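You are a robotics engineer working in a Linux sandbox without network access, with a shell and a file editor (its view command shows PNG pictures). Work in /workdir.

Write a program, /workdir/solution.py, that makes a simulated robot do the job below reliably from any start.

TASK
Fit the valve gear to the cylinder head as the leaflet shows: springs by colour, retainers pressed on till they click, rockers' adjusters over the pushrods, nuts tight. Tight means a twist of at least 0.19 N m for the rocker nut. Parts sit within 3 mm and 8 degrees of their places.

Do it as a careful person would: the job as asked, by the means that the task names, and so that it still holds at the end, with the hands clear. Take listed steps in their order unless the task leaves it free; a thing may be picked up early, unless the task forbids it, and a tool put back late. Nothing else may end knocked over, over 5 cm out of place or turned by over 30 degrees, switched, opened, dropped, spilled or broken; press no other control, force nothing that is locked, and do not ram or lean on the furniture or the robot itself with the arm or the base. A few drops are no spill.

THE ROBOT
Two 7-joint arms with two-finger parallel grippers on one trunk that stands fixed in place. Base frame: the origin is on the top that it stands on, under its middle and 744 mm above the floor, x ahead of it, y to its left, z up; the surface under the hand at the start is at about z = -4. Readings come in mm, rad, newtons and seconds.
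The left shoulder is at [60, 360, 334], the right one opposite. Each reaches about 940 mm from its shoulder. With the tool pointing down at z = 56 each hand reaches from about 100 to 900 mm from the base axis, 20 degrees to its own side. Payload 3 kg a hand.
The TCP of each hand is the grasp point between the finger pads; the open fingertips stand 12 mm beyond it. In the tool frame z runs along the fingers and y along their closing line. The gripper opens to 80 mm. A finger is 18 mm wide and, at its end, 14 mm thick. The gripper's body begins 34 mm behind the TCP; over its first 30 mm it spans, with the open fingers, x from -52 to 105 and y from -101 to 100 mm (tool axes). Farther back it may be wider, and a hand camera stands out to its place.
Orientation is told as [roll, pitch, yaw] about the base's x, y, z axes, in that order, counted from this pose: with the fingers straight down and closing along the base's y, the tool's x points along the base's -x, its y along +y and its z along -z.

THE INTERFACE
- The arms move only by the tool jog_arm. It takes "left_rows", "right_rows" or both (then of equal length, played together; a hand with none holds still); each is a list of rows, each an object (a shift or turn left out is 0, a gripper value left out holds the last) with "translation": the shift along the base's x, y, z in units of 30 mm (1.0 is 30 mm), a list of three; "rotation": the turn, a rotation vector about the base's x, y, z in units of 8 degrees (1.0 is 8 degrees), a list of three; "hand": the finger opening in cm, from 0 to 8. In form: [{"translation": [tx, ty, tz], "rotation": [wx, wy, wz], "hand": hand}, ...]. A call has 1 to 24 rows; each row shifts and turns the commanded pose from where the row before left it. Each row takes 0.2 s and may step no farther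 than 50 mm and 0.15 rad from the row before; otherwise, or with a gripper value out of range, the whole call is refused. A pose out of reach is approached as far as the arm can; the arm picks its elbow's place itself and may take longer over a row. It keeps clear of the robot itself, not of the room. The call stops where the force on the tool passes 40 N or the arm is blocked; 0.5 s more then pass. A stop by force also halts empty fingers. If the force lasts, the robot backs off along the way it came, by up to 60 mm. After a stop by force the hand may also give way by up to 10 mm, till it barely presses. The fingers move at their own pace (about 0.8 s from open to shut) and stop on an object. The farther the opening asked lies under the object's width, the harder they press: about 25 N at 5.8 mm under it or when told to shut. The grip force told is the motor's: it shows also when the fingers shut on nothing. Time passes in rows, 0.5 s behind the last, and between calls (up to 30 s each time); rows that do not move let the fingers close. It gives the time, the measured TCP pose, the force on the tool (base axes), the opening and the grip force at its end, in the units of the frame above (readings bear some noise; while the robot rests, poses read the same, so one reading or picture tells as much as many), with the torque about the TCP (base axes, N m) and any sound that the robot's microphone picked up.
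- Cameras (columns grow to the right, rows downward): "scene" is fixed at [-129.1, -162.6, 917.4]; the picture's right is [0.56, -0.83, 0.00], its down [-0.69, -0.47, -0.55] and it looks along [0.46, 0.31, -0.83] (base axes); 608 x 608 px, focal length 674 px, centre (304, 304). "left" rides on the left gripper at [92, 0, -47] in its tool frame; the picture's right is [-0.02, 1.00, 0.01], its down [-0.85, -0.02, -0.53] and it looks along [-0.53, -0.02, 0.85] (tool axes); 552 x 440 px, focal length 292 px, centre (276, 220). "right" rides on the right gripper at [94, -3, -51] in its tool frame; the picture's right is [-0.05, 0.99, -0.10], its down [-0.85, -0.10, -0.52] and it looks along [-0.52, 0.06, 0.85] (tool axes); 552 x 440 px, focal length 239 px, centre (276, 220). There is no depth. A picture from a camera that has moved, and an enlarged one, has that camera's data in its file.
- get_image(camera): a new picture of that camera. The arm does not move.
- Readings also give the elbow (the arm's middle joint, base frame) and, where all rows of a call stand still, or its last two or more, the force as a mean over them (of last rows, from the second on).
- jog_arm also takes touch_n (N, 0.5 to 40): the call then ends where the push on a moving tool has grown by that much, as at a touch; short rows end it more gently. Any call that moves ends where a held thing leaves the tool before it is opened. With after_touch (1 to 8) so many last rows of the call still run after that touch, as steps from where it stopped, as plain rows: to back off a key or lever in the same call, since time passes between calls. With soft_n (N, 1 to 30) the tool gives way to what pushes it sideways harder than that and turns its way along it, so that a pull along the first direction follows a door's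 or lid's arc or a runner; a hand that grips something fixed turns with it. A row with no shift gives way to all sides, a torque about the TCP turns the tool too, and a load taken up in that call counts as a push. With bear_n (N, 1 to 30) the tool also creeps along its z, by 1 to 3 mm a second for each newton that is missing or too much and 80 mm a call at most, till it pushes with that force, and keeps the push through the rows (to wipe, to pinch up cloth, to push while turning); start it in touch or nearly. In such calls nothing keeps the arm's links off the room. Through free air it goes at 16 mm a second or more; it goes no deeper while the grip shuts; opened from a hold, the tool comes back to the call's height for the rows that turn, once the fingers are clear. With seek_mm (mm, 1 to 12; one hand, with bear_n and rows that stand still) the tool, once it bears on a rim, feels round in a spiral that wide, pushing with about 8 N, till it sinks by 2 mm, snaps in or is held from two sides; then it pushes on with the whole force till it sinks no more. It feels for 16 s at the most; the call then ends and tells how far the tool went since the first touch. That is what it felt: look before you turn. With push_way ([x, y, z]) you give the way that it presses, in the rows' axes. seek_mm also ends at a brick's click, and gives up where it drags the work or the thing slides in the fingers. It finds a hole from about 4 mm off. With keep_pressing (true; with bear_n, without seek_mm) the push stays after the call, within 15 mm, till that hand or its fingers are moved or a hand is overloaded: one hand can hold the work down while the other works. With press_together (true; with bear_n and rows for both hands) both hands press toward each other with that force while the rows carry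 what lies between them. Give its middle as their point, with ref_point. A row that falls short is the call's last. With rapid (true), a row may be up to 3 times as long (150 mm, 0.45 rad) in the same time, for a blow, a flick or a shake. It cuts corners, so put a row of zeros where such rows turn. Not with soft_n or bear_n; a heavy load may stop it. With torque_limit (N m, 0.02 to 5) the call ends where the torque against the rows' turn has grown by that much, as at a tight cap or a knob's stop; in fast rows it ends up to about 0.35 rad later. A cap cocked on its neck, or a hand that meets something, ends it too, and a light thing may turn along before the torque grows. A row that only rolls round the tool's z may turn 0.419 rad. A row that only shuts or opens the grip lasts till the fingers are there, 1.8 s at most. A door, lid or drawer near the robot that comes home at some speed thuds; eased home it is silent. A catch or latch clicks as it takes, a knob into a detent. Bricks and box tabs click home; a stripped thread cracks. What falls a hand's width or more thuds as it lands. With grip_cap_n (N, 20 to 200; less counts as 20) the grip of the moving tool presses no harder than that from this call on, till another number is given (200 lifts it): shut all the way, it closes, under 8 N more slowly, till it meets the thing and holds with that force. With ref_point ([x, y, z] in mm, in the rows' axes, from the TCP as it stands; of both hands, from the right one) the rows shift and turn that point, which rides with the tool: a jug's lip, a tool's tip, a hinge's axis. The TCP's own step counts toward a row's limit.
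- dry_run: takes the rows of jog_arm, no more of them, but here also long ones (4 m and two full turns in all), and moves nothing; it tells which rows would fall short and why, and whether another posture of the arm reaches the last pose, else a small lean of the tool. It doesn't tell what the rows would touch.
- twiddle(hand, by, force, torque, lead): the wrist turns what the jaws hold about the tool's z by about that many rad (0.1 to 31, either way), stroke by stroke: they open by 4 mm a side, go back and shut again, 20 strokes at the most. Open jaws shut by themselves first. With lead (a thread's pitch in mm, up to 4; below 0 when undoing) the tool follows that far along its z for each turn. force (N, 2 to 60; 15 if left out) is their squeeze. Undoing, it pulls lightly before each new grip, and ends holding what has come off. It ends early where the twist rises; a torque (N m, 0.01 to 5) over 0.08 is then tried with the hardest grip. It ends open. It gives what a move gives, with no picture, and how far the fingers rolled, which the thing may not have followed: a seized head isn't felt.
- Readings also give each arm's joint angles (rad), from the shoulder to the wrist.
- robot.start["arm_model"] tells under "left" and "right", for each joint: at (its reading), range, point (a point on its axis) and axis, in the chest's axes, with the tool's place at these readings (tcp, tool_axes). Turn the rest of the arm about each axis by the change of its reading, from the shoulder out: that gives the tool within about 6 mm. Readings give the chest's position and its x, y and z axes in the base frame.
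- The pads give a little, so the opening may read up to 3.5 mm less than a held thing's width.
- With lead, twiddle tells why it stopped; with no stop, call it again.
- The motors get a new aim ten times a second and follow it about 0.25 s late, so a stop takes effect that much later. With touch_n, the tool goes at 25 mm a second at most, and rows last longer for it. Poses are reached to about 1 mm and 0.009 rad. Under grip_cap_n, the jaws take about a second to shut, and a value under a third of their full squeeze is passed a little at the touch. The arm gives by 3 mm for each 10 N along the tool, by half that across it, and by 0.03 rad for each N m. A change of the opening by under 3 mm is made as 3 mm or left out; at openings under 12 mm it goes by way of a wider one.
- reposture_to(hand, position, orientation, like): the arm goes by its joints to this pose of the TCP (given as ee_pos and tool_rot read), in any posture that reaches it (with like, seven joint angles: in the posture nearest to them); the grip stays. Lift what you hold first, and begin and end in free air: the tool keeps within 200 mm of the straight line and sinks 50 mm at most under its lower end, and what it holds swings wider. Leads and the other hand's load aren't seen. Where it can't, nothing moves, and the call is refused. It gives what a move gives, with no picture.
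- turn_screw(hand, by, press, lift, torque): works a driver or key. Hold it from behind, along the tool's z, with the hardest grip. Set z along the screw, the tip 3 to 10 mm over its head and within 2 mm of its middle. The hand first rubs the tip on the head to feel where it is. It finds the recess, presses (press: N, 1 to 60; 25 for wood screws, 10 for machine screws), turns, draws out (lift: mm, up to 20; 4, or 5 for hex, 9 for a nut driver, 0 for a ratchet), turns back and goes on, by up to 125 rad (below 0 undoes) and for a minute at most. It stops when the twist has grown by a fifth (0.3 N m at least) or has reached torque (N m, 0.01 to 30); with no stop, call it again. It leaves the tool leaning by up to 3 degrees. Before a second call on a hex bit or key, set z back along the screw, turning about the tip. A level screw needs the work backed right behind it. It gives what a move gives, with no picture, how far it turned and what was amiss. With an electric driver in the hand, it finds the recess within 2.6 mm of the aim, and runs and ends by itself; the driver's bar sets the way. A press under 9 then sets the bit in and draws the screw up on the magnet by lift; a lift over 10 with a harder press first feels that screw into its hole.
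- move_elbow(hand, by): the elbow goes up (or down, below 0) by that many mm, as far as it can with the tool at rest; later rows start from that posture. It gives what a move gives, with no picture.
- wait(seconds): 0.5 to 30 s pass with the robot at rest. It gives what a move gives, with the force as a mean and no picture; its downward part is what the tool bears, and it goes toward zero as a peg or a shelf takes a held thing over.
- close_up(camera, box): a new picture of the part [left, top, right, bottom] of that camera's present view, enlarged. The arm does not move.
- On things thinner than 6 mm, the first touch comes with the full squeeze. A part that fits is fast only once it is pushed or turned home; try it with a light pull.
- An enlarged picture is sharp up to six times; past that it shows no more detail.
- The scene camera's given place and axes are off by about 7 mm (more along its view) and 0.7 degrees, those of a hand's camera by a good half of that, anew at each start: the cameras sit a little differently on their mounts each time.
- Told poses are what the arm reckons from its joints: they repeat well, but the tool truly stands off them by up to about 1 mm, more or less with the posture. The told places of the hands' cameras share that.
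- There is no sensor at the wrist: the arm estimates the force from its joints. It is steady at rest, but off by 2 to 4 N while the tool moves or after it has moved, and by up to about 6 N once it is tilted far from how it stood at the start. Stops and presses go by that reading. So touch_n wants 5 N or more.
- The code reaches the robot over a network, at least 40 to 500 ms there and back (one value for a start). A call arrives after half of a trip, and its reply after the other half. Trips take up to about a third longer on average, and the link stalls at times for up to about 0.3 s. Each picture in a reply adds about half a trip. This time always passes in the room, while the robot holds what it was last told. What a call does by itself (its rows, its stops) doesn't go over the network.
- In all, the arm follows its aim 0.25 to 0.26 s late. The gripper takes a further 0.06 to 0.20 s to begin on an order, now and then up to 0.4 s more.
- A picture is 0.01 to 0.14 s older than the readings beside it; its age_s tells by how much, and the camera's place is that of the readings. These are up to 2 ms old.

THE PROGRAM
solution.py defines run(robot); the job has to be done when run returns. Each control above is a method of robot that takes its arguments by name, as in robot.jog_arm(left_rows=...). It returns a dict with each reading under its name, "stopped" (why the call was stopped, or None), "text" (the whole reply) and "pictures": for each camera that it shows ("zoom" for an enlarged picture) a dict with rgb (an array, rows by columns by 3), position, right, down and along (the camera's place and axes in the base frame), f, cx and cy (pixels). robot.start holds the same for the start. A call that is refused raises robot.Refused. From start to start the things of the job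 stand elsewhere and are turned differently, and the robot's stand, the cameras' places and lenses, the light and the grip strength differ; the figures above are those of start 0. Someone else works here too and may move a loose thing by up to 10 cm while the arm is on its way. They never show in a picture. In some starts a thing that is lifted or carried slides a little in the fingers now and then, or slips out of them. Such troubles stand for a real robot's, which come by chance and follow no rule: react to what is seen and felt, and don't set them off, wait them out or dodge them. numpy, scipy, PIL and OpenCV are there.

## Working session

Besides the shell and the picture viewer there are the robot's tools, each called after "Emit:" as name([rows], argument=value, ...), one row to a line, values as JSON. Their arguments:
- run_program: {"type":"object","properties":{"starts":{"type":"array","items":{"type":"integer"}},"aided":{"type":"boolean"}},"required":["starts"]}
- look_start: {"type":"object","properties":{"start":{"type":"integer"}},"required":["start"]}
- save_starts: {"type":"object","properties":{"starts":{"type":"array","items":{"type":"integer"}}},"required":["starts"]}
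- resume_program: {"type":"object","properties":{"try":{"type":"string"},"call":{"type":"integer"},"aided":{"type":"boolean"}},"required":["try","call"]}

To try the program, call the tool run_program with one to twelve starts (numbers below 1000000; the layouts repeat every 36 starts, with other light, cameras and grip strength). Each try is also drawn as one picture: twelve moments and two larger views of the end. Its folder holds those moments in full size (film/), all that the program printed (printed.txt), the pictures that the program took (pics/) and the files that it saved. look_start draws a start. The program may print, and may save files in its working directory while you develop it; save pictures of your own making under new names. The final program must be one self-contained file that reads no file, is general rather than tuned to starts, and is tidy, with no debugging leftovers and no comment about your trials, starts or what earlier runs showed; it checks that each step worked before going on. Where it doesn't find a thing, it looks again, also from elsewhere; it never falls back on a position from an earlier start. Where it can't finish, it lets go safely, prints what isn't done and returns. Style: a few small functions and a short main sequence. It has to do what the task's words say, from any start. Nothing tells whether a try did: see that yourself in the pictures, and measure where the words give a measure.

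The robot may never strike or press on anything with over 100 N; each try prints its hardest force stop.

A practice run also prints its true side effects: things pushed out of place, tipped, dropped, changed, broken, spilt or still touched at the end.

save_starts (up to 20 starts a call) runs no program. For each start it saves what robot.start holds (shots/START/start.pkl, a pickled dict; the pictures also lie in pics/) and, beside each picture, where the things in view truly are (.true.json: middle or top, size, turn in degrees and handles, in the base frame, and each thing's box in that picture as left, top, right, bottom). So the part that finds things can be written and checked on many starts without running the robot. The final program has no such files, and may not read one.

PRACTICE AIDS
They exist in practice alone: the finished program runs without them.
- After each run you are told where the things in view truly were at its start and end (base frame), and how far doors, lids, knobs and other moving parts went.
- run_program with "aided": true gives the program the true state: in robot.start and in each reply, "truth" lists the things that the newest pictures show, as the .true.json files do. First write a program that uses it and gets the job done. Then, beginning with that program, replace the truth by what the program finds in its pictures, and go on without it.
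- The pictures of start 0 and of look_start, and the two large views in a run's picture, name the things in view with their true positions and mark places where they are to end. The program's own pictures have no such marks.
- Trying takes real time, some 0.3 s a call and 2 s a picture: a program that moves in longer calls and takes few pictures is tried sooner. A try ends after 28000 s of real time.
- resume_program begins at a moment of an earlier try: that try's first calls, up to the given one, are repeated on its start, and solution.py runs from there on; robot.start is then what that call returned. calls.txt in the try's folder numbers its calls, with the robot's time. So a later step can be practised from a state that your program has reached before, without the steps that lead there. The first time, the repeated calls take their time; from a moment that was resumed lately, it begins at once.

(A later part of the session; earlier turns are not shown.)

```bash
cd /workdir; cat src/c_*.py src/d_*.py
```

```text
# ---------------------------------------------------------------- pictures

def hand_pose(reading, side):
    """The TCP's pose with z up the gripper, y along the closing line and the camera at -x."""
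    pose = frame(reading[side + "_ee_pos"])
    pose[:3, :3] = Rotation.from_euler("xyz", reading[side + "_tool_rot"]).as_matrix()
    return pose


def finger_solids(gap):
    g = gap / 2
    return [solid * (1, s, 1) for s in (-1, 1) for solid in (
        box(-10.5, 10.5, g - 1, g + 15.5, -13.5, 8),
        np.vstack([box(-11, 11, g + 7, g + 16, 6, 7), box(-12, 12, g + 9, g + 26, 24, 35)]))]


class View:
    """A hand camera's picture, with the shapes that stand in its way."""

    def __init__(self, picture, hand, gap):
        self.rgb = cv2.GaussianBlur(picture["rgb"].astype(np.float32), (0, 0), 0.7)
        self.focal, self.centre = picture["f"], np.array([picture["cx"], picture["cy"]]) - 0.5
        self.pose = frame(picture["position"])
        self.pose[:3, :3] = Rotation.from_matrix(np.c_[picture["right"], picture["down"], picture["along"]]).as_matrix()
        self.hand, self.screens = hand, [(Shape(finger_solids(gap), 30), hand)]
        self.unhanded = self.clear()

    def but(self, **changes):
        view = copy.copy(self)
        vars(view).update(changes)
        return view

    def project(self, points):
        return self.centre + self.focal * points[..., :2] / np.maximum(points[..., 2:], 1)

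    def pixels(self, points):
        return self.project(apply(inv(self.pose), points))

    def on_level(self, pixels, z):
        rays = np.c_[(np.reshape(pixels, (-1, 2)) - self.centre) / self.focal, np.ones(len(pixels))] @ self.pose[:3, :3].T
        return self.pose[:3, 3] + rays * (z - self.pose[2, 3]) / np.minimum(rays[:, 2:], -0.05)

    def colours(self, pixels):
        grid = np.atleast_2d(pixels[..., 0]).astype(np.float32), np.atleast_2d(pixels[..., 1]).astype(np.float32)
        return cv2.remap(self.rgb, *grid, cv2.INTER_LINEAR, borderMode=cv2.BORDER_REPLICATE).reshape(*pixels.shape[:-1], 3)

    def shows(self, points):
        pixels = self.pixels(points)
        seen = (pixels > 2).all(1) & (pixels < np.array(self.rgb.shape[1::-1]) - 3).all(1)
        for shape, pose in self.screens:
            seen[seen] = ~shape.hides(apply(inv(pose), self.pose[:3, 3]), apply(inv(pose), points[seen]))
        return seen

    def clear(self):
        """A mask of the pixels that none of the screens covers."""
        mask = np.ones(self.rgb.shape[:2], np.uint8)
        for shape, pose in self.screens:
            for solid in shape.solids:
                cv2.fillConvexPoly(mask, cv2.convexHull(np.int32(self.pixels(apply(pose, solid)).round())), 0)
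        return mask

    def outline(self, shape, pose):
        """The shape's edge points in sight and their directions, in its own frame."""
        index = shape.edges(apply(inv(pose), self.pose[:3, 3]))
        index = index[self.shows(apply(pose, shape.points[index]))]
        return shape.points[index], shape.tangents[index]

    def match(self, points, tangents, relative, reach):
        """The picture's nearest edges across an outline: their pixels, normals and strengths."""
        pixels = self.project(apply(relative, points))
        along = self.project(apply(relative, points + 0.1 * tangents)) - pixels
        along /= norm(along, axis=1, keepdims=True) + 1e-9
        normal = along[:, ::-1] * (1, -1)
        step = max(0.5, reach / 12)
        offsets = np.arange(-reach - 2 * step, reach + 2.01 * step, step)
        lines = pixels[:, None] + offsets[:, None] * normal[:, None]
        profile = sum(self.colours(lines + k * along[:, None]) for k in (-1.5, 0, 1.5)) / 3
        slope = norm(profile[:, 2:] - profile[:, :-2], axis=2) / (2 * step) / (profile.mean((1, 2)) + 25)[:, None]
        a, m, b = slope[:, :-2], slope[:, 1:-1], slope[:, 2:]
        merit = ((m >= a) & (m > b)) * m / (m + 0.1) * np.exp(-(offsets[2:-2] / reach) ** 2)
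        k = np.arange(len(pixels)), merit.argmax(1)
        shift = offsets[2 + k[1]] + step * np.clip(0.5 * (b[k] - a[k]) / (2 * m[k] - a[k] - b[k] + 1e-9), -1, 1)
        return pixels + shift[:, None] * normal, normal, (merit[k] > 0) * m[k] ** 2 / (m[k] ** 2 + 0.06 ** 2)


def adjust(sightings, spread, reaches):
    """Robust least squares for the x that lays each (shape, view, place), at place(x), on the view's edges."""
    spread = np.array(spread, float)
    x, support = np.zeros(len(spread)), 0.0
    for n, reach in enumerate(reaches):
        if n % 3 == 0:
            outlines = [(view, place, *view.outline(shape, place(x * spread))) for shape, view, place in sightings]
        rows, strengths = [], []
        for view, place, points, tangents in outlines:
            if len(points) > 8:
                poses = inv(view.pose) @ [place((x + dx) * spread) for dx in np.r_[[0 * x], 1e-3 * np.eye(len(x))]]
                target, normal, strength = view.match(points, tangents, poses[0], reach)
                rows.append([((view.project(apply(pose, points)) - target) * normal).sum(1) for pose in poses])
                strengths.append(strength)
        if not rows:
            return x * spread, 0.0
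        rows, strength = np.hstack(rows), np.concatenate(strengths)
        error, slopes, step = rows[0], (rows[1:] - rows[0]).T / 1e-3, 0 * x
        for _ in range(5):
            weight = strength / (1 + ((error + slopes @ step) / max(0.5, reach / 4)) ** 2) / reach ** 2
            step = -np.linalg.solve(slopes.T @ (slopes * weight[:, None]) + np.eye(len(x)), slopes.T @ (weight * error) + x)
        x += step
        support = np.mean(strength * np.exp(-(error + slopes @ step) ** 2))
    return x * spread, support


def fit(shape, pose, views, spread, reaches):
    """The pose, moved and turned about its own axes, that suits the views best, and its share of true edges."""
    def place(x):
        return pose @ frame(x[:3], x[3:])

    best, support = adjust([(shape, view, place) for view in views], spread, reaches)
    return place(best), support


# ---------------------------------------------------------------- finding loose parts

class Part:
    def __init__(self, kind, pose, merit=0.0, views=()):
        self.kind, self.pose, self.merit, self.views = kind, pose, merit, list(views)

    @property
    def place(self):
        return self.pose[:3, 3]

    @property
    def lean(self):
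        """How far the part is from standing the way it is fitted."""
        up = self.pose[2, 2] if self.kind in ("rocker", "nut") else abs(self.pose[2, 2])
        return np.arccos(np.clip(up, -1, 1))


def likeness(rgb, kind):
    """From 0 to 1: how well colours suit a kind of thing."""
    r, g, b = np.moveaxis(np.log((rgb + 10) / 150), -1, 0)
    mean, spread = np.float32(TINTS[kind])
    misfit = (((np.stack([r - g, g - b, (r + g + b) / 3], -1) - mean) / spread) ** 2).sum(-1)
    return 1 / (1 + (misfit / 4) ** 2)


def peaks(score, count, floor=0.0):
    rows, cols = np.nonzero((score >= cv2.dilate(score, np.ones((9, 9)))) & (score > floor))
    return np.c_[cols, rows][np.argsort(-score[rows, cols])[:count]]


def spots(image, size):
    return cv2.GaussianBlur(image, (0, 0), size) - cv2.GaussianBlur(image, (0, 0), 2 * size)


def silhouette(view, shape, pose, margin=0):
    """A mask of the shape as the view has it, and the pixel of the mask's corner."""
    corners = [view.pixels(apply(pose, solid)) for solid in shape.solids]
    low, high = (np.clip(f(np.vstack(corners), axis=0), -200, 800).astype(int) for f in (np.min, np.max))
    mask = np.zeros((high - low + 2 * margin + 2)[::-1], np.uint8)
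    for pixels in corners:
        cv2.fillConvexPoly(mask, cv2.convexHull(np.int32((pixels - low + margin) * 8)), 1, shift=3)
    return mask, low - margin


def attitudes(kind):
    """The ways in which a loose part can lie."""
    lying = turned(x=np.pi / 2)
    if kind == "rocker":
        return [turned(z=a) @ turned(y=roll) for a in np.arange(16) * np.pi / 16 for roll in (0, np.pi / 2)]
    return [np.eye(4)] + [turned(z=a) @ lying for a in np.arange(16) * np.pi / (8 if kind == "nut" else 16)]


def covering_poses(view, like, shape, poses):
    """Each pose shifted to where the shape best covers a patch of colour, and the contrast there."""
    padded = cv2.copyMakeBorder(like, 300, 500, 300, 400, cv2.BORDER_CONSTANT, value=0.3)
    for pose in poses:
        slack = int(10 * view.focal / distance(view.pose, pose))
        mask, corner = silhouette(view, shape, pose, 5)
        rim = cv2.dilate(mask, np.ones((9, 9))) - mask
        (left, top), (rows, cols) = corner + 300 - slack, np.add(mask.shape, 2 * slack)
        score = cv2.matchTemplate(padded[top:top + rows, left:left + cols],
                                  np.float32(mask / max(mask.sum(), 1) - rim / max(rim.sum(), 1)), cv2.TM_CCORR)
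        _, best, _, at = cv2.minMaxLoc(score)
        place = view.on_level([view.pixels(pose[:3, 3]) + at - slack], pose[2, 3])[0]
        yield best, frame(place - pose[:3, 3]) @ pose


def part_guesses(view, kind, shape, ground):
    """Rough poses of parts of one kind, each with its contrast."""
    like = likeness(view.rgb, kind)
    size = view.focal / (view.pose[2, 3] - ground)
    patches = spots(like * view.clear(), 5 * size)
    resting = [(attitude, ground - apply(attitude, shape.corners)[:, 2].min()) for attitude in attitudes(kind)]
    for seed in peaks(patches, 25, 0.08):
        if in_work_area(view.on_level([seed], ground + 20)[0]):
            poses = [frame(view.on_level([seed], z)[0]) @ attitude for attitude, z in resting]
            first, *others = covering_poses(view, like, shape, poses)
            yield from (found for found in (first, max(others, key=lambda f: f[0])) if found[0] > 0.33)
            if kind == "pushrod":
                half = shape.corners[:, 2].max()
                yield 3 * patches[seed[1], seed[0]], frame(view.on_level([seed], ground + 4 + 2 * half)[0] - half * UP)


def in_work_area(place):
    on_foot_plate = place[0] < 165 and abs(abs(place[1]) - 360) < 100
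    return 30 < place[0] < 700 and abs(place[1]) < 740 and not on_foot_plate


def colour_share(kind, points, views):
    """How much of what the views show at these points has the kind's colour."""
    shares = [likeness(view.colours(view.pixels(points)), kind)[view.shows(points)] for view in views]
    return np.concatenate(shares + [[0.0]]).mean()


def contrast(kind, shape, pose, view):
    """How much more the part's silhouette has its colour than the rim round it."""
    mask, corner = silhouette(view, shape, pose, 6)
    rim = cv2.dilate(mask, np.ones((11, 11))) - cv2.dilate(mask, np.ones((3, 3)))
    shares = []
    for area in (mask, rim):
        pixels = np.argwhere(area)[::3, ::-1] + corner
        pixels = pixels[(pixels >= 0).all(1) & (pixels < view.rgb.shape[1::-1]).all(1)]
        pixels = pixels[view.unhanded[pixels[:, 1], pixels[:, 0]] > 0]
        shares.append(likeness(view.rgb[pixels[:, 1], pixels[:, 0]], kind).sum() / (len(pixels) + 1))
    return shares[0] - shares[1]


def fit_part(kind, shapes, pose, views, sway=0.12):
    """The part near a pose, with a merit from its edges and its colour."""
    shape, sway = (shapes["rod top"], 0) if kind == "pushrod" and pose[2, 2] > 0.95 else (shapes[kind], sway)
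    views = sorted(views, key=lambda view: distance(view.pose, pose))
    views = list(itertools.islice((view for view in views if view.shows(apply(pose, shape.points[::9])).mean() > 0.3), 4))
    if not views:
        return Part(kind, pose)
    reaches = np.geomspace(max(4, 5 * views[0].focal / distance(views[0].pose, pose)), 1.7, 6)
    pose, support = fit(shape, pose, views, [3, 3, 3, sway, sway, 0.1 * (kind == "rocker")], reaches)
    merit = support * np.clip(0.4 + 1.3 * np.mean([contrast(kind, shape, pose, view) for view in views]), 0, 1)
    if kind == "rocker":
        locknut = shape.solids[4] * (0.7, 1, 1)
        merit += 0.3 * np.subtract(*[colour_share("nut", apply(pose, locknut * (1, end, 1)), views) for end in (1, -1)])
    return Part(kind, pose, merit, views)


def lookalikes(kind):
    """Rounds of turns after which a part looks much the same."""
    if kind == "rocker":
        rolls = [turned(z=end) @ turned(y=roll) for end in (0, np.pi) for roll in np.arange(8) * np.pi / 4]
        return [rolls, [turned(x=pitch) for pitch in (-0.25, 0, 0.25)], rolls[:8]]
    leans = [turned(0.7 * np.cos(a), 0.7 * np.sin(a)) for a in np.arange(6) * np.pi / 3]
    return [[]] if kind == "pushrod" else [leans, [turned(x=np.pi)]]


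def settle(part, shapes, views):
    """The best of the poses that the part might be mistaken for."""
    def best(poses):
        return max([part] + [fit_part(part.kind, shapes, pose, views) for pose in poses], key=lambda rival: rival.merit)

    if part.kind not in ("rocker", "pushrod"):
        part = best(frame(part.place + z * UP) for z in (-10, -4, 2))
    for turns in lookalikes(part.kind):
        part = best(part.pose @ turn for turn in turns)
        part = best(shifted(z=z) @ part.pose for z in (-5, 5))
    if part.kind != "rocker" and part.lean < 0.17:
        part = fit_part(part.kind, shapes, frame(part.place), views, sway=0)
    return part


def head_guesses(view):
    """Poses of the head from rows of four evenly spaced bores or labels."""
    level = 52
    r, g, b = np.log(view.rgb + 25).transpose(2, 0, 1)
    size = 4 * view.focal / (view.pose[2, 3] - level)
    for score, y in ((-spots(r + g + b, size), SPAN), (spots(r + b - 2 * g, size) + abs(spots(r - b, size)), LABEL_Y)):
        points = view.on_level(peaks(score, 40), level)
            scale = norm(b - a) / np.ptp(STATIONS)
            if 0.85 < scale < 1.15 and all(norm(points - a - t * (b - a), axis=1).min() < 4 for t in (1 / 3, 2 / 3)):
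                yield frame((a + b) / 2, np.arctan2(*(b - a)[1::-1]) * UP, scale) @ shifted(y=-y)


def calibrate(shape, poses, views, spread, reaches):
    """Fits a camera's mount along with a shape's place, yaw and size. Gives support, mount and the first pose."""
    def placed(pose, x):
        return pose @ frame(x[6:9], x[9] * UP, 1 + x[10])

    def sighting(pose, view):
        return shape, view, lambda x: view.pose @ inv(view.pose @ frame(x[:3], x[3:6])) @ placed(pose, x)

    best, support = adjust([sighting(pose, view) for pose, view in zip(poses, views)], spread, reaches)
    return support, frame(best[:3], best[3:6]), placed(poses[0], best)


def large_patches(view, kind):
    patch = cv2.morphologyEx(np.uint8(likeness(view.rgb, kind) > 0.4) * view.clear(), cv2.MORPH_CLOSE, np.ones((7, 7)))
    mask = np.zeros_like(patch)
    for line in cv2.findContours(patch, cv2.RETR_EXTERNAL, cv2.CHAIN_APPROX_SIMPLE)[0]:
        if cv2.contourArea(line) > 1500:
            cv2.fillPoly(mask, [cv2.convexHull(line) if kind == "paper" else line], 1)
    return mask


def bulk(views, kind, table, height):
    """Points on the outside of what the views' large patches of one colour may be, sloping away from the robot."""
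    axes = np.arange(150, 720, 10), np.arange(-780, 780, 10), table + np.arange(10, height, 10)
    grid = np.stack(np.meshgrid(*axes, indexing="ij"), -1)
    votes = np.zeros((2, *grid.shape[:3]))
    for view in views:
        pixels = np.float32(view.pixels(grid)).reshape(len(grid), -1, 2)
        mask, clear = large_patches(view, kind), cv2.erode(view.clear(), np.ones((21, 21)), borderValue=0)
        votes += [cv2.remap(m * clear, pixels, None, cv2.INTER_NEAREST).reshape(grid.shape[:3]) for m in (mask, 1 - mask)]
    full = np.logical_and.accumulate(votes[1] <= 0.3 * votes[0], axis=2)
    foot = cv2.morphologyEx(np.uint8(full[..., 0] & (votes[0, ..., 0] > 0)), cv2.MORPH_OPEN, np.ones((3, 3)))
    full &= grid[..., 2] - table < 19 * (np.cumsum(foot, 0) * foot)[..., None]
    return grid[full & ~ndimage.binary_erosion(full)]
```

```bash
cd /workdir; cat src/e_*.py src/f_*.py
```

```text
# ---------------------------------------------------------------- the arms

class Trouble(Exception):
    """A step did not work."""


class Chain:
    """An arm's joints. The methods take many postures at once."""

    def __init__(self, start, side):
        model, chest = start["arm_model"][side], np.array(start["chest axes"])
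        self.points, self.axes = model["point"] @ chest + start["chest position"], model["axis"] @ chest
        self.at, self.tool = model["at"], hand_pose(start, side)
        self.low, self.high = np.transpose(model["range"])

    def forward(self, postures):
        """The hand's poses, and a point on each joint's axis and its direction."""
        links = np.tile(np.eye(4), (len(postures), 7, 1, 1))
        turns = (postures - self.at)[..., None] * self.axes
        links[..., :3, :3] = Rotation.from_rotvec(turns.reshape(-1, 3)).as_matrix().reshape(-1, 7, 3, 3)
        links[..., :3, 3] = self.points - (links[..., :3, :3] @ self.points[..., None])[..., 0]
        for n in range(1, 7):
            links[:, n] = links[:, n - 1] @ links[:, n]
        points, axes = ((links[..., :3, :3] @ v[..., None])[..., 0] for v in (self.points, self.axes))
        return links[:, 6] @ self.tool, points + links[..., :3, 3], axes

    def reach(self, postures, goal, steps=3, free=1):
        """The postures after the least motion that takes the hand to the goal, and by how many mm they miss it."""
        for _ in range(steps):
            hands, points, axes = self.forward(postures)
            turn = Rotation.from_matrix(goal[:3, :3] @ hands[:, :3, :3].swapaxes(1, 2)).as_rotvec()
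            error = np.c_[goal[:3, 3] - hands[:, :3, 3], 300 * turn]
            slopes = np.concatenate([np.cross(axes, hands[:, None, :3, 3] - points), 300 * axes], 2) * free
            change = (slopes @ np.linalg.solve(slopes.swapaxes(1, 2) @ slopes + 30 * np.eye(6), error[..., None]))[..., 0]
            postures = postures + change / np.maximum(2 * abs(change).max(1, keepdims=True), 1)
        return postures, norm(error, axis=1)

    def balls(self, postures):
        """The middles of balls, 55 mm in radius, in the shoulder (3), elbow (2), forearm (2) and wrist (5)."""
        hands, points, axes = self.forward(postures)
        shoulder, elbow, wrist = points[:, 1], points[:, 3], points[:, 5]
        return np.stack([shoulder + aside * axes[:, 1] for aside in (-65, 0, 65)]
                        + [elbow + aside * axes[:, 3] for aside in (-60, 60)]
                        + [wrist + share * (elbow - wrist) - aside * axes[:, 5]
                           for share, aside in ((0.6, 0), (0.3, 55), (0, 78), (0, 0))]
                        + [(hands @ (0, 0, z, 1))[:, :3] for z in (150, 200, 250)], 1)


class Arm:
    KEEP_OUT = 320

    def __init__(self, robot, side):
        self.robot, self.side, self.reply = robot, side, robot.start
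        self.sign = 1 if side == "left" else -1
        self.shoulder = np.array([60.0, 360.0 * self.sign])
        self.aim, self.chain = self.pose, Chain(robot.start, side)
        self.parked = frame((290, 710 * self.sign, 300), 0.2 * self.sign * UP)
        self.at_rest = self.postures(self.parked, [-1.4])
        self.mount, self.gain, self.held = np.eye(4), np.float32(1), None
        self.sure, self.clicked, self.failures = False, False, []

    @property
    def pose(self):
        return hand_pose(self.reply, self.side)

    @property
    def gap(self):
        return self.reply[self.side + "_finger_gap"]

    @property
    def joints(self):
        return np.array(self.reply[self.side + "_joint angles"])

    def radius(self, pose):
        return norm(pose[:2, 3] - self.shoulder)

    def easy_yaw(self, place):
        """The yaw that leaves the wrist in the middle of its range."""
        x, y = place[:2] - self.shoulder
        return np.arctan2(y, x) - self.sign * np.pi / 4

    def wrist(self, pose):
        return (yaw_of(pose) - self.easy_yaw(pose[:3, 3]) + np.pi) % (2 * np.pi) - np.pi

    def strain(self, pose):
        """A cost that grows toward the ends of the reach and near poses that have failed."""
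        radius = self.radius(pose @ shifted(z=180))
        spare = np.array([radius - 205 - 0.45 * min(pose[2, 3], 150), 790 - radius, 360 + self.sign * pose[1, 3],
                          60 * (2.75 - abs(self.wrist(pose)))])
        failed = sum(1 + 3 * (norm(turn_between(pose, other)) < 0.45) for other in self.failures if distance(pose, other) < 25)
        return (30 / spare).sum() + failed if spare.min() > 0 else np.inf

    def pushed_out(self, pose, radius=KEEP_OUT):
        return frame([*(pose[:2, 3] - self.shoulder) * max(radius / self.radius(pose) - 1, 0), 0]) @ pose

    def way(self, start, goal):
        """Poses from start to goal that go round the arm's own foot and keep the wrist in range."""
        ends = np.array([[*p[:3, 3], self.wrist(p), *turn_between(turned(z=yaw_of(p)), p)] for p in (start, goal)])
        radius = min(self.KEEP_OUT, self.radius(start), self.radius(goal))
        poses = []
        for state in np.linspace(*ends, 7)[1:]:
            place = self.pushed_out(frame(state[:3]), radius)[:3, 3]
            poses.append(frame(place, state[4:]) @ turned(z=state[3] + self.easy_yaw(place)))
        return poses

    def postures(self, pose, swings):
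        """The arm's postures for an upright hand, with the upper arm rolled by each of the swings."""
        azimuth = self.sign * self.easy_yaw(pose[:3, 3]) + np.pi / 4
        seeds = [(-azimuth - swing, -0.3, swing, 2.5, swing / 2, 0.9, self.sign * self.wrist(pose) - np.pi / 4) for swing in swings]
        return self.chain.reach(np.array(seeds), pose, 10, np.arange(7)[:, None] != 2)[0]

    def rows(self, poses):
        return {self.side + "_rows": [
            {"translation": ((b[:3, 3] - a[:3, 3]) / 30).tolist(), "rotation": (np.degrees(turn_between(a, b)) / 8).tolist()}
            for a, b in zip([self.aim] + poses, poses)]}

    def can_follow(self, poses):
        return "short" not in self.robot.dry_run(**self.rows(poses))["text"]

    def jog(self, poses, **how):
        self.note(self.robot.jog_arm(**self.rows(poses), **how), poses[-1])

    def note(self, reply, aim):
        """Keeps the reckoned aim of the motors near to what the arm reads."""
        self.reply = reply
        arrived = not reply["stopped"] and distance(aim, self.pose) < 3
        self.aim = blend(aim, self.pose, 0.4) if arrived else self.pose
        self.clicked |= any(sound in reply.get("heard", "") for sound in ("snap", "click"))
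        if self.gap < 4:
            self.held = None

    def follow(self, poses, step=36.0, **how):
        """Moves through the poses. Tells whether it got to the end or was stopped."""
        poses = paced([self.aim] + poses, step)
        for first in range(0, len(poses), 24):
            chunk = poses[first:first + 24]
            self.jog(chunk, **how)
            if self.reply["stopped"]:
                return False
            if distance(chunk[-1], self.pose) > (5 if "short" in self.reply["text"] else 13):
                raise Trouble(f"the {self.side} arm fell short")
        return True

    def go(self, *poses, step=36.0, **how):
        if not self.follow(list(poses), step, **how):
            raise Trouble(self.reply["stopped"])

    def travel(self, goal, *beyond):
        self.go(*self.way(self.aim, goal), *beyond)

    def feel(self, goal, step=5.0, force=9):
        """A slow straight move that ends at a touch. Tells whether it got to the goal."""
        return self.follow([goal], step, touch_n=force)

    def lower(self, height, slack):
        """Creeps down to a height; a touch that comes early is tried once more. Tells whether it got there."""
        for _ in range(2):
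            if self.feel(shifted(z=height - self.aim[2, 3]) @ self.aim, 1.4, 6):
                return True
            if self.aim[2, 3] < height + slack:
                break
        return False

    def rise(self, by):
        if by > 0:
            self.go(shifted(z=by) @ self.aim, step=10)

    def bear(self, force, poses, lift, **how):
        """Presses along the tool through the poses, then eases off. Gives the twist that it ended with."""
        self.jog(poses, bear_n=force, **how)
        twist = self.reply[self.side + "_torque"][2]
        self.jog([shifted(z=lift) @ self.aim])
        self.aim = self.pose
        return twist - self.reply[self.side + "_torque"][2]

    def roll(self, angle):
        self.jog([self.aim @ turned(z=a) for a in np.linspace(0, angle, int(abs(angle) / 0.38) + 2)[1:]])

    def twiddle(self, by, lead):
        """Turns a nut between the fingers. Tells whether it has run home."""
        reply = self.robot.twiddle(hand=self.side, by=float(by), lead=float(lead), torque=0.12)
        self.note(reply, hand_pose(reply, self.side))
        return "twist" in (reply["stopped"] or "")

    def open(self, gap):
        """Moves the fingers. Tells whether that went without a stop."""
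        self.held = None
        self.note(self.robot.jog_arm(**{self.side + "_rows": [{"hand": float(np.clip(gap, 0, 80)) / 10}]}), self.aim)
        return not self.reply["stopped"]

    def adopt(self, posture, slack=0.25):
        """Swings the elbow into a posture, bit by bit, so that the hand stays where it is."""
        start, aim, step = self.joints, self.aim, 0.4 if self.aim[2, 3] < 280 else 0.8
        if abs(posture - start).max() > slack:
            for like in np.linspace(start, posture, int(abs(posture - start).max() / step) + 2)[1:]:
                self.note(self.robot.reposture_to(
                    hand=self.side, position=aim[:3, 3].tolist(), like=like.tolist(),
                    orientation=Rotation.from_matrix(aim[:3, :3]).as_euler("xyz").tolist()), aim)

    def relax(self):
        self.adopt(self.postures(self.aim, [0])[0], 0.9)

    def park(self):
        """Gets out of the other arm's way, with the bulge of the shoulder turned aside."""
        if distance(self.parked, self.pose) > 20:
            self.relax()
            self.travel(self.parked)
        self.adopt(self.at_rest[0])

    def picture(self):
        return View(self.robot.get_image(camera=self.side)["pictures"][self.side], self.pose, self.gap)


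# ---------------------------------------------------------------- the bench

LIKELY, SURE = 0.4, 0.62
# The nearest that the wall behind the bench can be, in the axes of the mat.
WALL = [(700 - 0.05 * abs(y), y, z) for y in range(-780, 790, 30) for z in range(0, 500, 30)]
# The arms' feet, their plates and the camera's post between them.
FEET = np.vstack([lathe(60 + 15 * (z < 150), y, (65, z), sides=40) for y in (-360, 360) for z in range(0, 280, 14)]
                 + [[(x, y, 0), (x, -y, 0)] for x in range(40, 161, 8) for y in range(260, 461, 8)]
                 + [lathe(0, 0, (42, z)) for z in range(0, 150, 14)]
                 + [lathe(-0.16 * z, -0.2 * z, (25, 130 + z), sides=8) for z in range(0, 600, 25)])


class Seat:
    """A part's place on the head."""

    def __init__(self, kind, station):
        self.kind, self.step, self.station = kind, kind.split()[-1], station
        y, z, self.entry, self.slack = STEPS[self.step]
        self.place = np.array([STATIONS[station], y, z])
        self.yaw, self.costs, self.rests = None, {}, []

    def __str__(self):
        return f"{self.kind} {self.station + 1}"


class Bench:
    """What is known of the head, the loose parts and the things that stand round them."""

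    def __init__(self, robot):
        self.arms = [Arm(robot, "left"), Arm(robot, "right")]
        self.active, self.scale, self.head = None, 1.0, np.eye(4)
        self.body, self.shapes = Shape(head_solids(), 4), {}
        self.fitted, self.loose, self.mistaken, self.colours = [], [], [], []
        self.counted, self.shifts = 0, itertools.cycle((0, 50, -40))
        self.leaflet = self.cloths = self.rack = self.mat = self.wall = np.zeros((0, 3))

    @property
    def board(self):
        return self.head[2, 3] - DECK * self.scale

    @property
    def lane(self):
        """The height at which a hand and its load pass over everything."""
        return self.head[2, 3] + 122 * self.scale + 28

    @property
    def lacks_part(self):
        return len(self.loose + self.fitted) < self.counted

    def use(self, arm):
        for other in self.arms:
            if other is not arm:
                other.park()
        self.active = arm
        arm.relax()

    def corrected(self, arm, view):
        return view.but(pose=view.pose @ arm.mount, rgb=view.rgb * arm.gain, screens=view.screens + [(self.body, self.head)])

    def look(self, arm):
        return self.corrected(arm, arm.picture())

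    def sweep(self, arm, shift):
        """Pictures from straight above the arm's half of the bench. The wrist keeps off a wall that may run askew."""
        self.use(arm)
        arm.open(0)
        views = []
        for n, y in enumerate(np.add((530, 380, 230, 80), shift)):
            for x in (335, min(455, 500 - 0.27 * y))[::(-1) ** n]:
                arm.travel(frame((x, arm.sign * y, 260 + shift / 2), (0, 0.55, 0)))
                views.append(arm.picture())
        return views

    def circle(self, arm, place):
        """Pictures of one place from all round."""
        self.use(arm)
        arm.open(80)
        above = arm.pushed_out(frame((*place[:2], 195)), 330)
        views = []
        for wrist in (2.25, 0.75, -0.75, -2.25):
            arm.travel(above @ turned(z=arm.easy_yaw(place) + arm.sign * wrist))
            views.append(arm.picture())
        return views

    def find_head(self, views):
        """The head's likeliest pose, with its size, and the view that shows it."""
        bare = Shape(head_solids(), 4)
        found = [(*fit(bare, guess, [view], [5, 5, 0, 0, 0, 0.05], [6, 4, 3, 2]), view)
                 for view in views for guess in head_guesses(view)]
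        pose, support, view = max(found, key=lambda f: f[1], default=(None, 0, None))
        log('find_head', support)  # dev
        if support < 0.5:
            raise Trouble("the cylinder head was not found")
        return pose, view

    def calibrate(self, arm, views, guess, eye):
        """Finds how the arm's camera sits and what it takes for grey. Gives the head's pose, with its size."""
        close = self.circle(arm, guess[:3, 3])
        pads = Shape([box(-9, 9, a * s, b * s, -9.8, 5.5) for s in (-1, 1) for a, b in ((40, 49), (49, 54))], 1)
        tries = []
        for start in (shifted(z=z) for z in (-7, 0, 7)):
            moved = [view.but(pose=view.pose @ start, screens=[]) for view in close]
            rough = start @ calibrate(pads, [view.hand for view in close], moved, [3, 3, 4] + [0] * 8, np.geomspace(20, 3, 8))[1]
            moved = [view.but(pose=view.pose @ rough) for view in views + close]
            for grow in (0.96, 1, 1.04):
                poses = [eye @ frame(scale=grow) @ inv(eye) @ guess] * len(moved)
                support, mount, pose = calibrate(self.body, poses, moved, [2, 2, 3] + [0.007] * 3 + [5, 5, 8, 0.02, 0.03],
                                                 [16, 16, 12, 12, 8, 6, 4, 3, 2, 2, 2])
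                tries.append((support, rough @ mount, pose))
        support, arm.mount, pose = max(tries, key=lambda t: t[0])
        log('calibrate', arm.side, np.array([t[0] for t in tries]), arm.mount[:3, 3], pose[:3, 3], norm(pose[:3, 0]))  # dev
        if support < 0.48:
            raise Trouble("the cylinder head could not be measured")
        deck = apply(pose, [(x, y, 0.5) for x in range(-104, 105, 13) for y in range(-40, 53, 13)])
        moved = [view.but(pose=view.pose @ arm.mount, screens=view.screens + [(self.body, pose)]) for view in views + close]
        greys = [view.colours(view.pixels(deck))[view.shows(deck)] for view in moved]
        arm.gain = np.float32(138 / np.mean([np.median(grey, 0) for grey in greys if len(grey) > 20], 0))
        return pose

    def measure(self):
        """Finds the head, calibrates both cameras on it and takes stock of the bench."""
        shift = next(self.shifts)
        views = {arm: self.sweep(arm, shift) for arm in self.arms}
        guess, view = self.find_head(sum(views.values(), []))
        poses = [self.calibrate(arm, views[arm], guess, view.pose) for arm in self.arms[::-1]]
        self.scale = np.mean([norm(pose[:3, 0]) for pose in poses])
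        self.head = frame(poses[-1][:3, 3], yaw_of(poses[-1]) * UP)
        self.shapes = part_shapes(self.scale)
        self.record([])
        self.take_stock([self.corrected(arm, view) for arm in self.arms for view in views[arm]])

    def survey(self):
        """Looks over the whole bench again, from other places than the last time."""
        arms, shift = sorted(self.arms, key=lambda arm: arm is not self.active), next(self.shifts)
        views = [(arm, view) for arm in arms for view in self.sweep(arm, shift)]
        near = sorted((self.corrected(*pair) for pair in views), key=lambda view: distance(view.pose, self.head))[:4]
        if not self.track_head(*near):
            guess = self.find_head(near)[0]
            self.head = frame((*guess[:2, 3], self.head[2, 3]), yaw_of(guess) * UP)
            self.track_head(*near)
        self.take_stock([self.corrected(*pair) for pair in views])

    def take_stock(self, views):
        table = self.board - BOARD
        self.leaflet = bulk(views, "paper", table, 290)
        self.cloths = np.vstack([bulk(views, kind, table, 115) for kind in ("red cloth", "blue cloth")])
        self.loose = []
        self.find_parts(views)
        self.counted = len(self.loose + self.fitted)
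        racked = [part for part in self.loose if part.kind == "pushrod" and part.place[2] > self.board + 36 * self.scale]
        self.rack = np.vstack([self.rack] + [drum(*rod.place[:2], 26, self.board, self.board + 21 * self.scale) for rod in racked])
        grid = np.array(list(itertools.product(range(120, 560, 6), range(-560, 560, 6), [self.board])))
        green = sum((likeness(view.colours(view.pixels(grid)), "mat") > 0.4) & view.shows(grid) for view in views)
        self.mat = grid[green > 1]
        self.wall = apply(turned(z=np.radians((cv2.minAreaRect(np.float32(self.mat[:, :2]))[2] + 45) % 90 - 45)), WALL)
        if not self.fitted:
            self.colours = [max(("red spring", "blue spring"), key=lambda kind: colour_share(kind, label, views))
                            for label in (self.on_head(box(x - 8.5, x + 8.5, -54, -49, 0.5, 0.6)) for x in STATIONS)]
        log('stock', self.colours, *[f'\n   {p.kind} {p.place} lean {p.lean:.2f} merit {p.merit:.2f}' for p in self.loose])  # dev

    def find_parts(self, views):
        for kind in ("red spring", "blue spring", "nut", "rocker", "retainer", "pushrod"):
            self.find_kind(kind, views)

    def find_kind(self, kind, views):
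        """Adds the missing parts of one kind to the loose ones."""
        shape, found, tried = self.shapes[kind], [], []
        missing = (2 if "spring" in kind else 4) - sum(known.kind == kind for known in self.fitted + self.loose)
        guesses = [(*guess, view.pose[:3, 3]) for view in views * (missing > 0) for guess in part_guesses(view, kind, shape, self.board)]
        for _, pose, eye in sorted(guesses, key=lambda guess: -guess[0]):
            if sum(part.merit > SURE for part in found) >= missing or len(tried) > 120:
                break
            if self.is_vacant(pose, self.loose + found) and sum(distance(pose, other) < 12 for other in tried) < 3:
                tried.append(pose)
                lower = frame((pose[:3, 3] - eye) * BOARD / (eye[2] - pose[2, 3])) @ pose
                part = max((fit_part(kind, self.shapes, start, views) for start in (pose, lower)), key=lambda p: p.merit)
                part = settle(part, self.shapes, part.views) if part.merit > 0.28 else part
                if part.merit > LIKELY and self.is_vacant(part.pose, self.loose + found) and self.is_resting(part):
                    found.append(part)
        log('found', kind, len(guesses), len(tried), np.array(sorted([p.merit for p in found])[::-1]))  # dev
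        self.loose += sorted(found, key=lambda part: -part.merit)[:missing]

    def is_vacant(self, pose, parts):
        place = pose[:3, 3]
        taken = [norm(self.points(part) - place, axis=1).min() < 11 for part in parts + self.mistaken]
        in_head = (abs(apply(inv(self.head), place)[:2] / self.scale - (0, 3)) < (126, 65)).all()
        return in_work_area(place) and not (any(taken) or in_head or (norm(self.leaflet[:, :2] - place[:2], axis=1) < 8).any())

    def is_resting(self, part):
        return -BOARD - 10 < apply(part.pose, self.shapes[part.kind].corners)[:, 2].min() - self.board < 10

    def points(self, part):
        return apply(part.pose, np.vstack([self.shapes[part.kind].points[::4], self.shapes[part.kind].corners]))

    def obstacles(self, target=None):
        """A tree of points on all that an arm must keep clear of, when it goes for the target."""
        clouds = [FEET, self.leaflet, self.rack, self.wall, apply(self.head, self.body.points)]
        clouds += [self.points(part) for part in self.loose if part is not target]
        if target and self.points(target)[:, 2].min() < self.board - 5:
            clouds.append(self.mat - 1.5 * UP)
        points = np.vstack(clouds)
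        return cKDTree(points[np.unique((points / 3).round(), axis=0, return_index=True)[1]])

    def floor_under(self, hand):
        return self.board - BOARD * (hand[2, 3] < self.board + 11)

    def on_head(self, points):
        return apply(self.head, self.scale * np.asarray(points))

    def seated(self, seat):
        return Part(seat.kind, self.head @ frame(self.scale * seat.place))

    def is_home(self, seat, pose):
        miss = pose[:3, 3] - self.seated(seat).place
        return norm(miss[:2]) < 2.8 and miss[2] < seat.slack * self.scale and Part(seat.kind, pose).lean < 0.2

    def record(self, fitted):
        self.fitted = fitted
        solids = head_solids() + [solid + seat.place for seat in fitted for solid in SOLIDS[seat.kind]]
        self.body = Shape([self.scale * solid for solid in solids], 3)

    def track_head(self, *views):
        """Updates the head's pose. Tells whether it is still about there."""
        views = [view.but(screens=[screen for screen in view.screens if screen[0] is not self.body]) for view in views]
        pose, support = fit(self.body, self.head, views, [2, 2, 1, 0, 0, 0.01], [8, 6, 4, 3, 2, 2])
        log('head', pose[:3, 3], round(yaw_of(pose), 4), round(support, 2))  # dev
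        if support > 0.42:
            self.head = pose
        return support > 0.42
```

```bash
cd /workdir; cat src/g_*.py
```

```text
# ---------------------------------------------------------------- planning

PITCHES = (-0.3, -0.15, 0, 0.15, 0.3, 0.45, 0.6, 0.7, 0.8, 0.87, 0.95)
REGRIP = 10


class Grip:
    """A hand's pose at a part, and the part in the hand's frame as the shut fingers will hold it."""

    def __init__(self, bench, part, hand, cost):
        def breadth(pose, reach):
            x, y, z = apply(pose, points[abs(points[:, 1]) < 13 * bench.scale]).T
            return 2 * abs(y[(abs(x) < reach) & (z > -12)]).max(initial=0)

        points = bench.shapes[part.kind].points
        self.part, self.hand, self.cost = part, hand, cost + 1.5 * np.arccos(min(hand[2, 2], 1))
        self.held = Part(part.kind, inv(hand) @ frame(part.place) @ squared(part, hand[:3, 1]))
        if part.kind not in ("rocker", "nut") and self.held.pose[2, 2] < 0:
            self.held.pose = self.held.pose @ turned(y=np.pi)
        self.width, self.span = breadth(inv(hand) @ part.pose, 13.5), breadth(self.held.pose, 9)


def cheapest(options, surcharge):
    """The best of the (cost, ...) options, or an endless cost alone. The surcharge is reckoned only where it matters."""
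    heap = [(cost, n, False, option) for n, (cost, *option) in enumerate(options)]
    heapq.heapify(heap)
    while heap and heap[0][0] < np.inf:
        cost, n, complete, option = heapq.heappop(heap)
        if complete:
            return cost, *option
        heapq.heappush(heap, (cost + surcharge(*option), n, True, option))
    return np.inf,


def chosen(plan):
    log('ranked', round(plan[0], 1))  # dev
    if plan[0] == np.inf:
        raise Trouble("no free way was found")
    return plan[1:]


def level_hand(closing):
    """The most upright hand that closes along this line."""
    pose, x = np.eye(4), unit(np.cross(closing, UP))
    pose[:3, :3] = np.c_[x, closing, np.cross(x, closing)]
    return pose


def squared(part, closing):
    """The part's attitude once pads that close along this line have turned it to face them."""
    pose = frame(-part.place) @ part.pose
    if part.kind != "rocker":
        pose = pose @ turned(z=np.arctan2(-closing @ pose[:3, 0], closing @ pose[:3, 1]))
    face = max((sign * axis for axis in pose[:3, :3].T for sign in (1, -1)), key=closing.dot)
    return frame(turn=np.cross(face, closing) / np.sinc(np.arccos(min(face @ closing, 1)) / np.pi)) @ pose


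def off_floor(hand, floor):
    return shifted(z=max(floor + 1.7 - apply(hand, box(-9, 9, -28, 28, -12, 0))[:, 2].min(), 0)) @ hand


def closing_lines(part):
    """The lines along which the fingers can close across a part, with their costs. A skew one turns the part."""
    axis = part.pose[:3, 1 if part.kind == "rocker" else 2]
    if abs(axis[2]) > 0.98:
        return [(turned(z=angle)[:3, 1], 0) for angle in np.arange(24) * np.pi / 12]
    return [(apply(turned(z=angle + skew), unit(np.cross(axis, UP))), 25 * abs(skew)) for angle in (0, np.pi) for skew in (0, 0.35, -0.35)]


def side_grips(bench, part):
    """Grips across the part's axis, deep ones and shallow ones."""
    floor, top = bench.points(part)[:, 2].min(), apply(part.pose, bench.shapes[part.kind].solids[0])[:, 2].max()
    for closing, cost in closing_lines(part):
        level, axis = level_hand(closing), squared(part, closing)[:3, 2]
        x, _, z = axis @ level[:3, :3]
        for pitch in {*PITCHES, np.clip(np.arctan(x / (z + 1e-9)), PITCHES[0], PITCHES[-1]).round(2)}:
            hand = level @ turned(y=pitch)
            pad = axis @ hand[:3, :3] * (1, 0, 1) * (HOLD[part.kind] * bench.scale + 6)
            if part.kind not in ("rocker", "nut") and pad[2] < 0:
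                pad = -pad
            hand = off_floor(frame(part.place) @ hand @ frame(pad + 6 * UP), floor)
            yield Grip(bench, part, hand, cost)
            yield Grip(bench, part, off_floor(hand, top - 6.7), cost + 6 + 6 * abs(pitch))


def shoulder_grips(bench, part):
    """Grips along a rocker, on the strips of its boss that the arms leave free."""
    own = apply(part.pose, bench.shapes["rocker"].points)
    face = apply(part.pose, bench.scale * np.mgrid[-9.75:10:0.5, 0:1, -8.5:9].reshape(3, -1).T)
    for sign, pitch, aside in itertools.product((1, -1), PITCHES, np.arange(-17.5, 18, 0.7)):
        hand = frame(part.place) @ level_hand(sign * part.pose[:3, 1]) @ turned(y=pitch) @ shifted(x=aside)
        x, y, z = apply(inv(hand), own).T
        depth = z[(abs(x) < 9.2) & (abs(y) > 13 * bench.scale)].max(initial=-6)
        hand = off_floor(hand @ shifted(z=10.8 + depth), own[:, 2].min())
        x, _, z = apply(inv(hand), face).T
        overlap = np.mean((abs(x) < 9) & (z > -11.3))
        if overlap > 0.06:
            yield Grip(bench, part, hand, 0.8 / overlap)


def grips(bench, part):
    return [*side_grips(bench, part), *(shoulder_grips(bench, part) if part.kind == "rocker" else ())]


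def is_ready(held):
    """Whether a part lies in the hand the way it can be fitted."""
    return held.lean < 0.2 and (held.kind != "rocker" or abs(held.pose[1, 0]) > 0.9)


def resting_pitch(held):
    """The pitch of the hand that brings the held part nearest to upright."""
    return np.clip(np.arctan2(-held.pose[0, 2], held.pose[2, 2]), *((-0.7, 1.28) if held.kind == "pushrod" else (-0.4, 0.95)))


def release(bench, held, pitch):
    """The cost of letting a part go at this pitch, and the hand's pose from the spot. A quarter turn left costs two grips."""
    part = Part(held.kind, turned(y=pitch) @ held.pose)
    hand = shifted(-part.place[0], 0, -apply(part.pose, bench.shapes[held.kind].corners)[:, 2].min()) @ turned(y=pitch)
    fall, on_end = distance(hand, off_floor(hand, -1)), abs(part.pose[2, 1]) * (held.kind == "rocker")
    turns = np.ceil((part.lean - RIGHTING[held.kind]) / (np.pi / 2))
    return 5 * part.lean + 2 * REGRIP * turns + 30 * on_end + 0.5 * fall ** 2, off_floor(hand, -1)


def route(bench, arm, goal, rise=30):
    """The poses by which a hand comes to a goal: in the lane, high above the goal and just above it."""
    hover = arm.pushed_out(shifted(z=bench.lane - goal[2, 3]) @ goal, 305)
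    lane = arm.pushed_out(frame((min(hover[0, 3], 380), hover[1, 3], bench.lane), yaw_of(goal) * UP))
    return [lane, hover, shifted(z=min(rise, bench.lane - goal[2, 3])) @ goal]


def gripper_boxes(gap):
    """The low and high corners of boxes round the gripper's half at +y: finger, body, plug, camera and wrist."""
    g = gap / 2
    return np.array([[(-9, g, -12), (9, g + 14, 35)], [(-10, g + 4, 6), (10, g + 20, 35)],
                     [(-11, g + 4, 15), (11, g + 26, 35)], [(-21, -101, 34), (21, 101, 110)],
                     [(21, -17, 43), (52, 17, 110)], [(-108, -22, 33), (-21, 22, 110)], [(-55, -55, 110), (55, 55, 290)]])


def hand_distances(hand, gap, points):
    local = apply(inv(hand), points)
    local[:, 1] = abs(local[:, 1])
    local = local[(abs(local - (-30, 0, 130)) < (115, 130, 175)).all(1)]
    return np.min([norm(local - np.clip(local, low, high), axis=1) for low, high in gripper_boxes(gap)], axis=0)


def clearance(bench, hand, gap, points):
    """How far the hand stays from the points, and all of it but the fingers from the table."""
    lowest = apply(hand, np.vstack([box(*corners.T.ravel()) for corners in gripper_boxes(gap)[3:]]))[:, 2].min()
    return min(hand_distances(hand, gap, points).min(initial=30), lowest - bench.floor_under(hand))


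def best_posture(bench, arm, goal, obstacles):
    """The cost of the arm's way from the lane to the goal, and the posture in which it best sets out."""
    path, swings = route(bench, arm, goal) + [goal], np.array([0, 0.7, -0.7, 1.4, -1.4])
    steps, misses = [arm.postures(path[0], swings)], []
    for pose in paced(path, 40):
        postures, miss = arm.chain.reach(steps[-1], pose)
        steps, misses = steps + [postures], misses + [miss]
    postures, other = np.vstack(steps), next(other for other in bench.arms if other is not arm)
    balls = arm.chain.balls(postures)
    spare = np.min([300 * np.minimum(postures - arm.chain.low, arm.chain.high - postures).min(1),
                    norm(balls[:, :3, None] - balls[:, None, 7:], axis=3).min((1, 2)) - 127,
                    norm(balls[:, 3:, None] - other.chain.balls(other.at_rest)[0], axis=3).min((1, 2)) - 148,
                    obstacles.query(balls[:, 3:9], distance_upper_bound=120)[0].min(1) - 58,
                    balls[..., 2].min(1) - bench.board - 60], 0).reshape(-1, len(swings)).min(0)
    costs = np.where((spare > 3) & (np.max(misses, 0) < 1), 25 / abs(spare) + 1.5 * abs(swings), np.inf)
    return costs.min(), steps[0][costs.argmin()]


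def crowding(bench, arm, goal, gap, obstacles):
    """A cost that grows as the arm, on its way to the goal, comes near other things or the ends of its joints."""
    room = clearance(bench, goal, gap, obstacles.data)
    if room > 1:
        lane, hover, near = route(bench, arm, goal)
        passed = [blend(near, hover, share) for share in (0.2, 0.45, 0.7, 1)] + [blend(hover, lane, 0.5), lane]
        room = min(room, *(clearance(bench, pose, gap, obstacles.data) for pose in passed))
    if room <= 1:
        return np.inf
    return 15 / room + np.sqrt((hand_distances(goal, gap, bench.cloths) < 3).sum()) + best_posture(bench, arm, goal, obstacles)[0]


def free_stroke(bench, arm, hand):
    """How far the hand can turn clockwise from this pose."""
    def is_free(angle):
        return hand_distances(hand @ turned(z=-angle), 36, bench.leaflet).min(initial=30) > 8

    return max(itertools.takewhile(is_free, np.arange(0, arm.wrist(hand) + 2.4, 0.2)), default=0)


def fitting_hands(bench, arm, seat, held):
    """The (cost, arm, pose) options for a hand that has the held part in its seat."""
    for angle in [0] if seat.step == "rocker" else np.arange(24) * np.pi / 12:
        hand = bench.seated(seat).pose @ turned(z=angle) @ inv(held.pose)
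        if seat.step == "nut":
            cost = 12 / (free_stroke(bench, arm, hand) + 0.01)
        else:
            cost = 1 + hand[:3, 0] @ bench.head[:3, :3] @ seat.place / 100 + hand[:3, 0] @ bench.head[:3, 1] * seat.place[1] / 60
        yield max(cost, 0) + arm.strain(hand), arm, hand


def plan_drop(bench, options, gap):
    """The best of the (cost, arm, pose) options for a hand that brings a part."""
    obstacles = bench.obstacles()
    return cheapest(options, lambda arm, hand: crowding(bench, arm, hand, gap + 8, obstacles))


def rate_seat(bench, seat):
    """Notes how hard it is for each arm to fit the part, for each way round that it can hold a rocker."""
    for arm, angle in itertools.product(bench.arms, (np.pi / 2, -np.pi / 2) if seat.step == "rocker" else [0]):
        held = Part(seat.kind, frame(-(HOLD[seat.kind] * bench.scale + 12) * UP, -angle * UP))
        options = fitting_hands(bench, arm, seat, held) if arm.radius(bench.seated(seat).pose) > 308 else []
        seat.costs[arm, angle] = plan_drop(bench, options, np.ptp(bench.shapes[seat.kind].corners[:, 0]))[0]


def fitting_cost(arm, seat, held):
    angle = -np.copysign(np.pi / 2, held.pose[1, 0]) * (seat.step == "rocker")
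    return seat.costs.get((arm, angle), np.inf) + 25 * held.lean if is_ready(held) else np.inf


def handover_cost(seat):
    return REGRIP + min(seat.costs.values(), default=0)


def pick_options(bench, seat, parts):
    for part in parts:
        for grip in grips(bench, part):
            pitches = resting_pitch(grip.held), np.arcsin(-grip.hand[2, 0])
            indirect = handover_cost(seat) + min(release(bench, grip.held, pitch)[0] for pitch in pitches)
            for arm in bench.arms:
                cost = grip.cost + arm.strain(grip.hand) + (arm is not bench.active) + 10 * max(SURE - part.merit, 0)
                cost += min(fitting_cost(arm, seat, grip.held), indirect)
                yield from ((cost + 9 / margin, arm, grip.hand, grip.width + margin, grip) for margin in (6, 12))


def plan_pick(bench, seat, parts):
    """The cost, the arm, its pose, the opening and the grip with which to take one of the parts for this seat."""
    obstacles = {part: bench.obstacles(part) for part in parts if part.kind == seat.kind}
    return cheapest(pick_options(bench, seat, obstacles),
                    lambda arm, hand, gap, grip: crowding(bench, arm, hand, gap, obstacles[grip.part]))


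def hemmed_in(bench, seats):
    """The loose parts that will be much harder to take once these seats are filled, each with a seat of its kind."""
    later = copy.copy(bench)
    later.record(bench.fitted + seats)
    for part in bench.loose:
        seat = Seat(part.kind, 0)
        if seat.step != seats[0].step and distance(part.pose, bench.head) < 240:
            cost = plan_pick(later, seat, [part])[0]
            if cost > REGRIP + 8 and cost > plan_pick(bench, seat, [part])[0] + 8:
                yield seat, part


def free_spots(bench, seat):
    """Roomy places on the mat, with their costs."""
    spots = bench.mat[cKDTree(bench.mat).query_ball_point(bench.mat, 25, return_length=True) > 53]
    spots = spots[np.unique((spots / 25).round(), axis=0, return_index=True)[1]]
    room = cKDTree(np.vstack([bench.obstacles().data, bench.cloths])[:, :2]).query(spots[:, :2])[0]
    room -= norm(bench.shapes[seat.kind].corners[:, :2], axis=1).max()
    return [(120 / free + 3 * sum(norm(spot - used) < 50 for used in seat.rests), spot) for free, spot in zip(room, spots) if free > 5]


def onward_cost(bench, seat, spot, yaw):
    """How hard it is to bring a part that stands at this spot to its seat."""
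    def strain(arm, angle):
        return arm.strain(frame(spot + 20 * UP, (yaw + angle if angle else arm.easy_yaw(spot)) * UP))

    return min((cost + 3 * strain(*way) + 2 * (way[0] is not bench.active) for way, cost in seat.costs.items()), default=0)


def resting_hands(bench, arm, seat):
    """The (cost, arm, pose) options for a hand that stands the held part on the mat."""
    yaw = np.arctan2(-arm.held.pose[0, 1], arm.held.pose[1, 1])
    stands = [(cost + onward_cost(bench, seat, spot, yaw + angle) + arm.strain(frame(spot, angle * UP)), frame(spot, angle * UP))
              for cost, spot in free_spots(bench, seat) for angle in np.arange(12) * np.pi / 6]
    for pitch in {*PITCHES, resting_pitch(arm.held)}:
        risk, hand = release(bench, arm.held, pitch)
        for cost, stand in heapq.nsmallest(250, stands, key=lambda option: option[0]):
            yield cost + risk + arm.strain(stand @ hand), arm, stand @ hand
```

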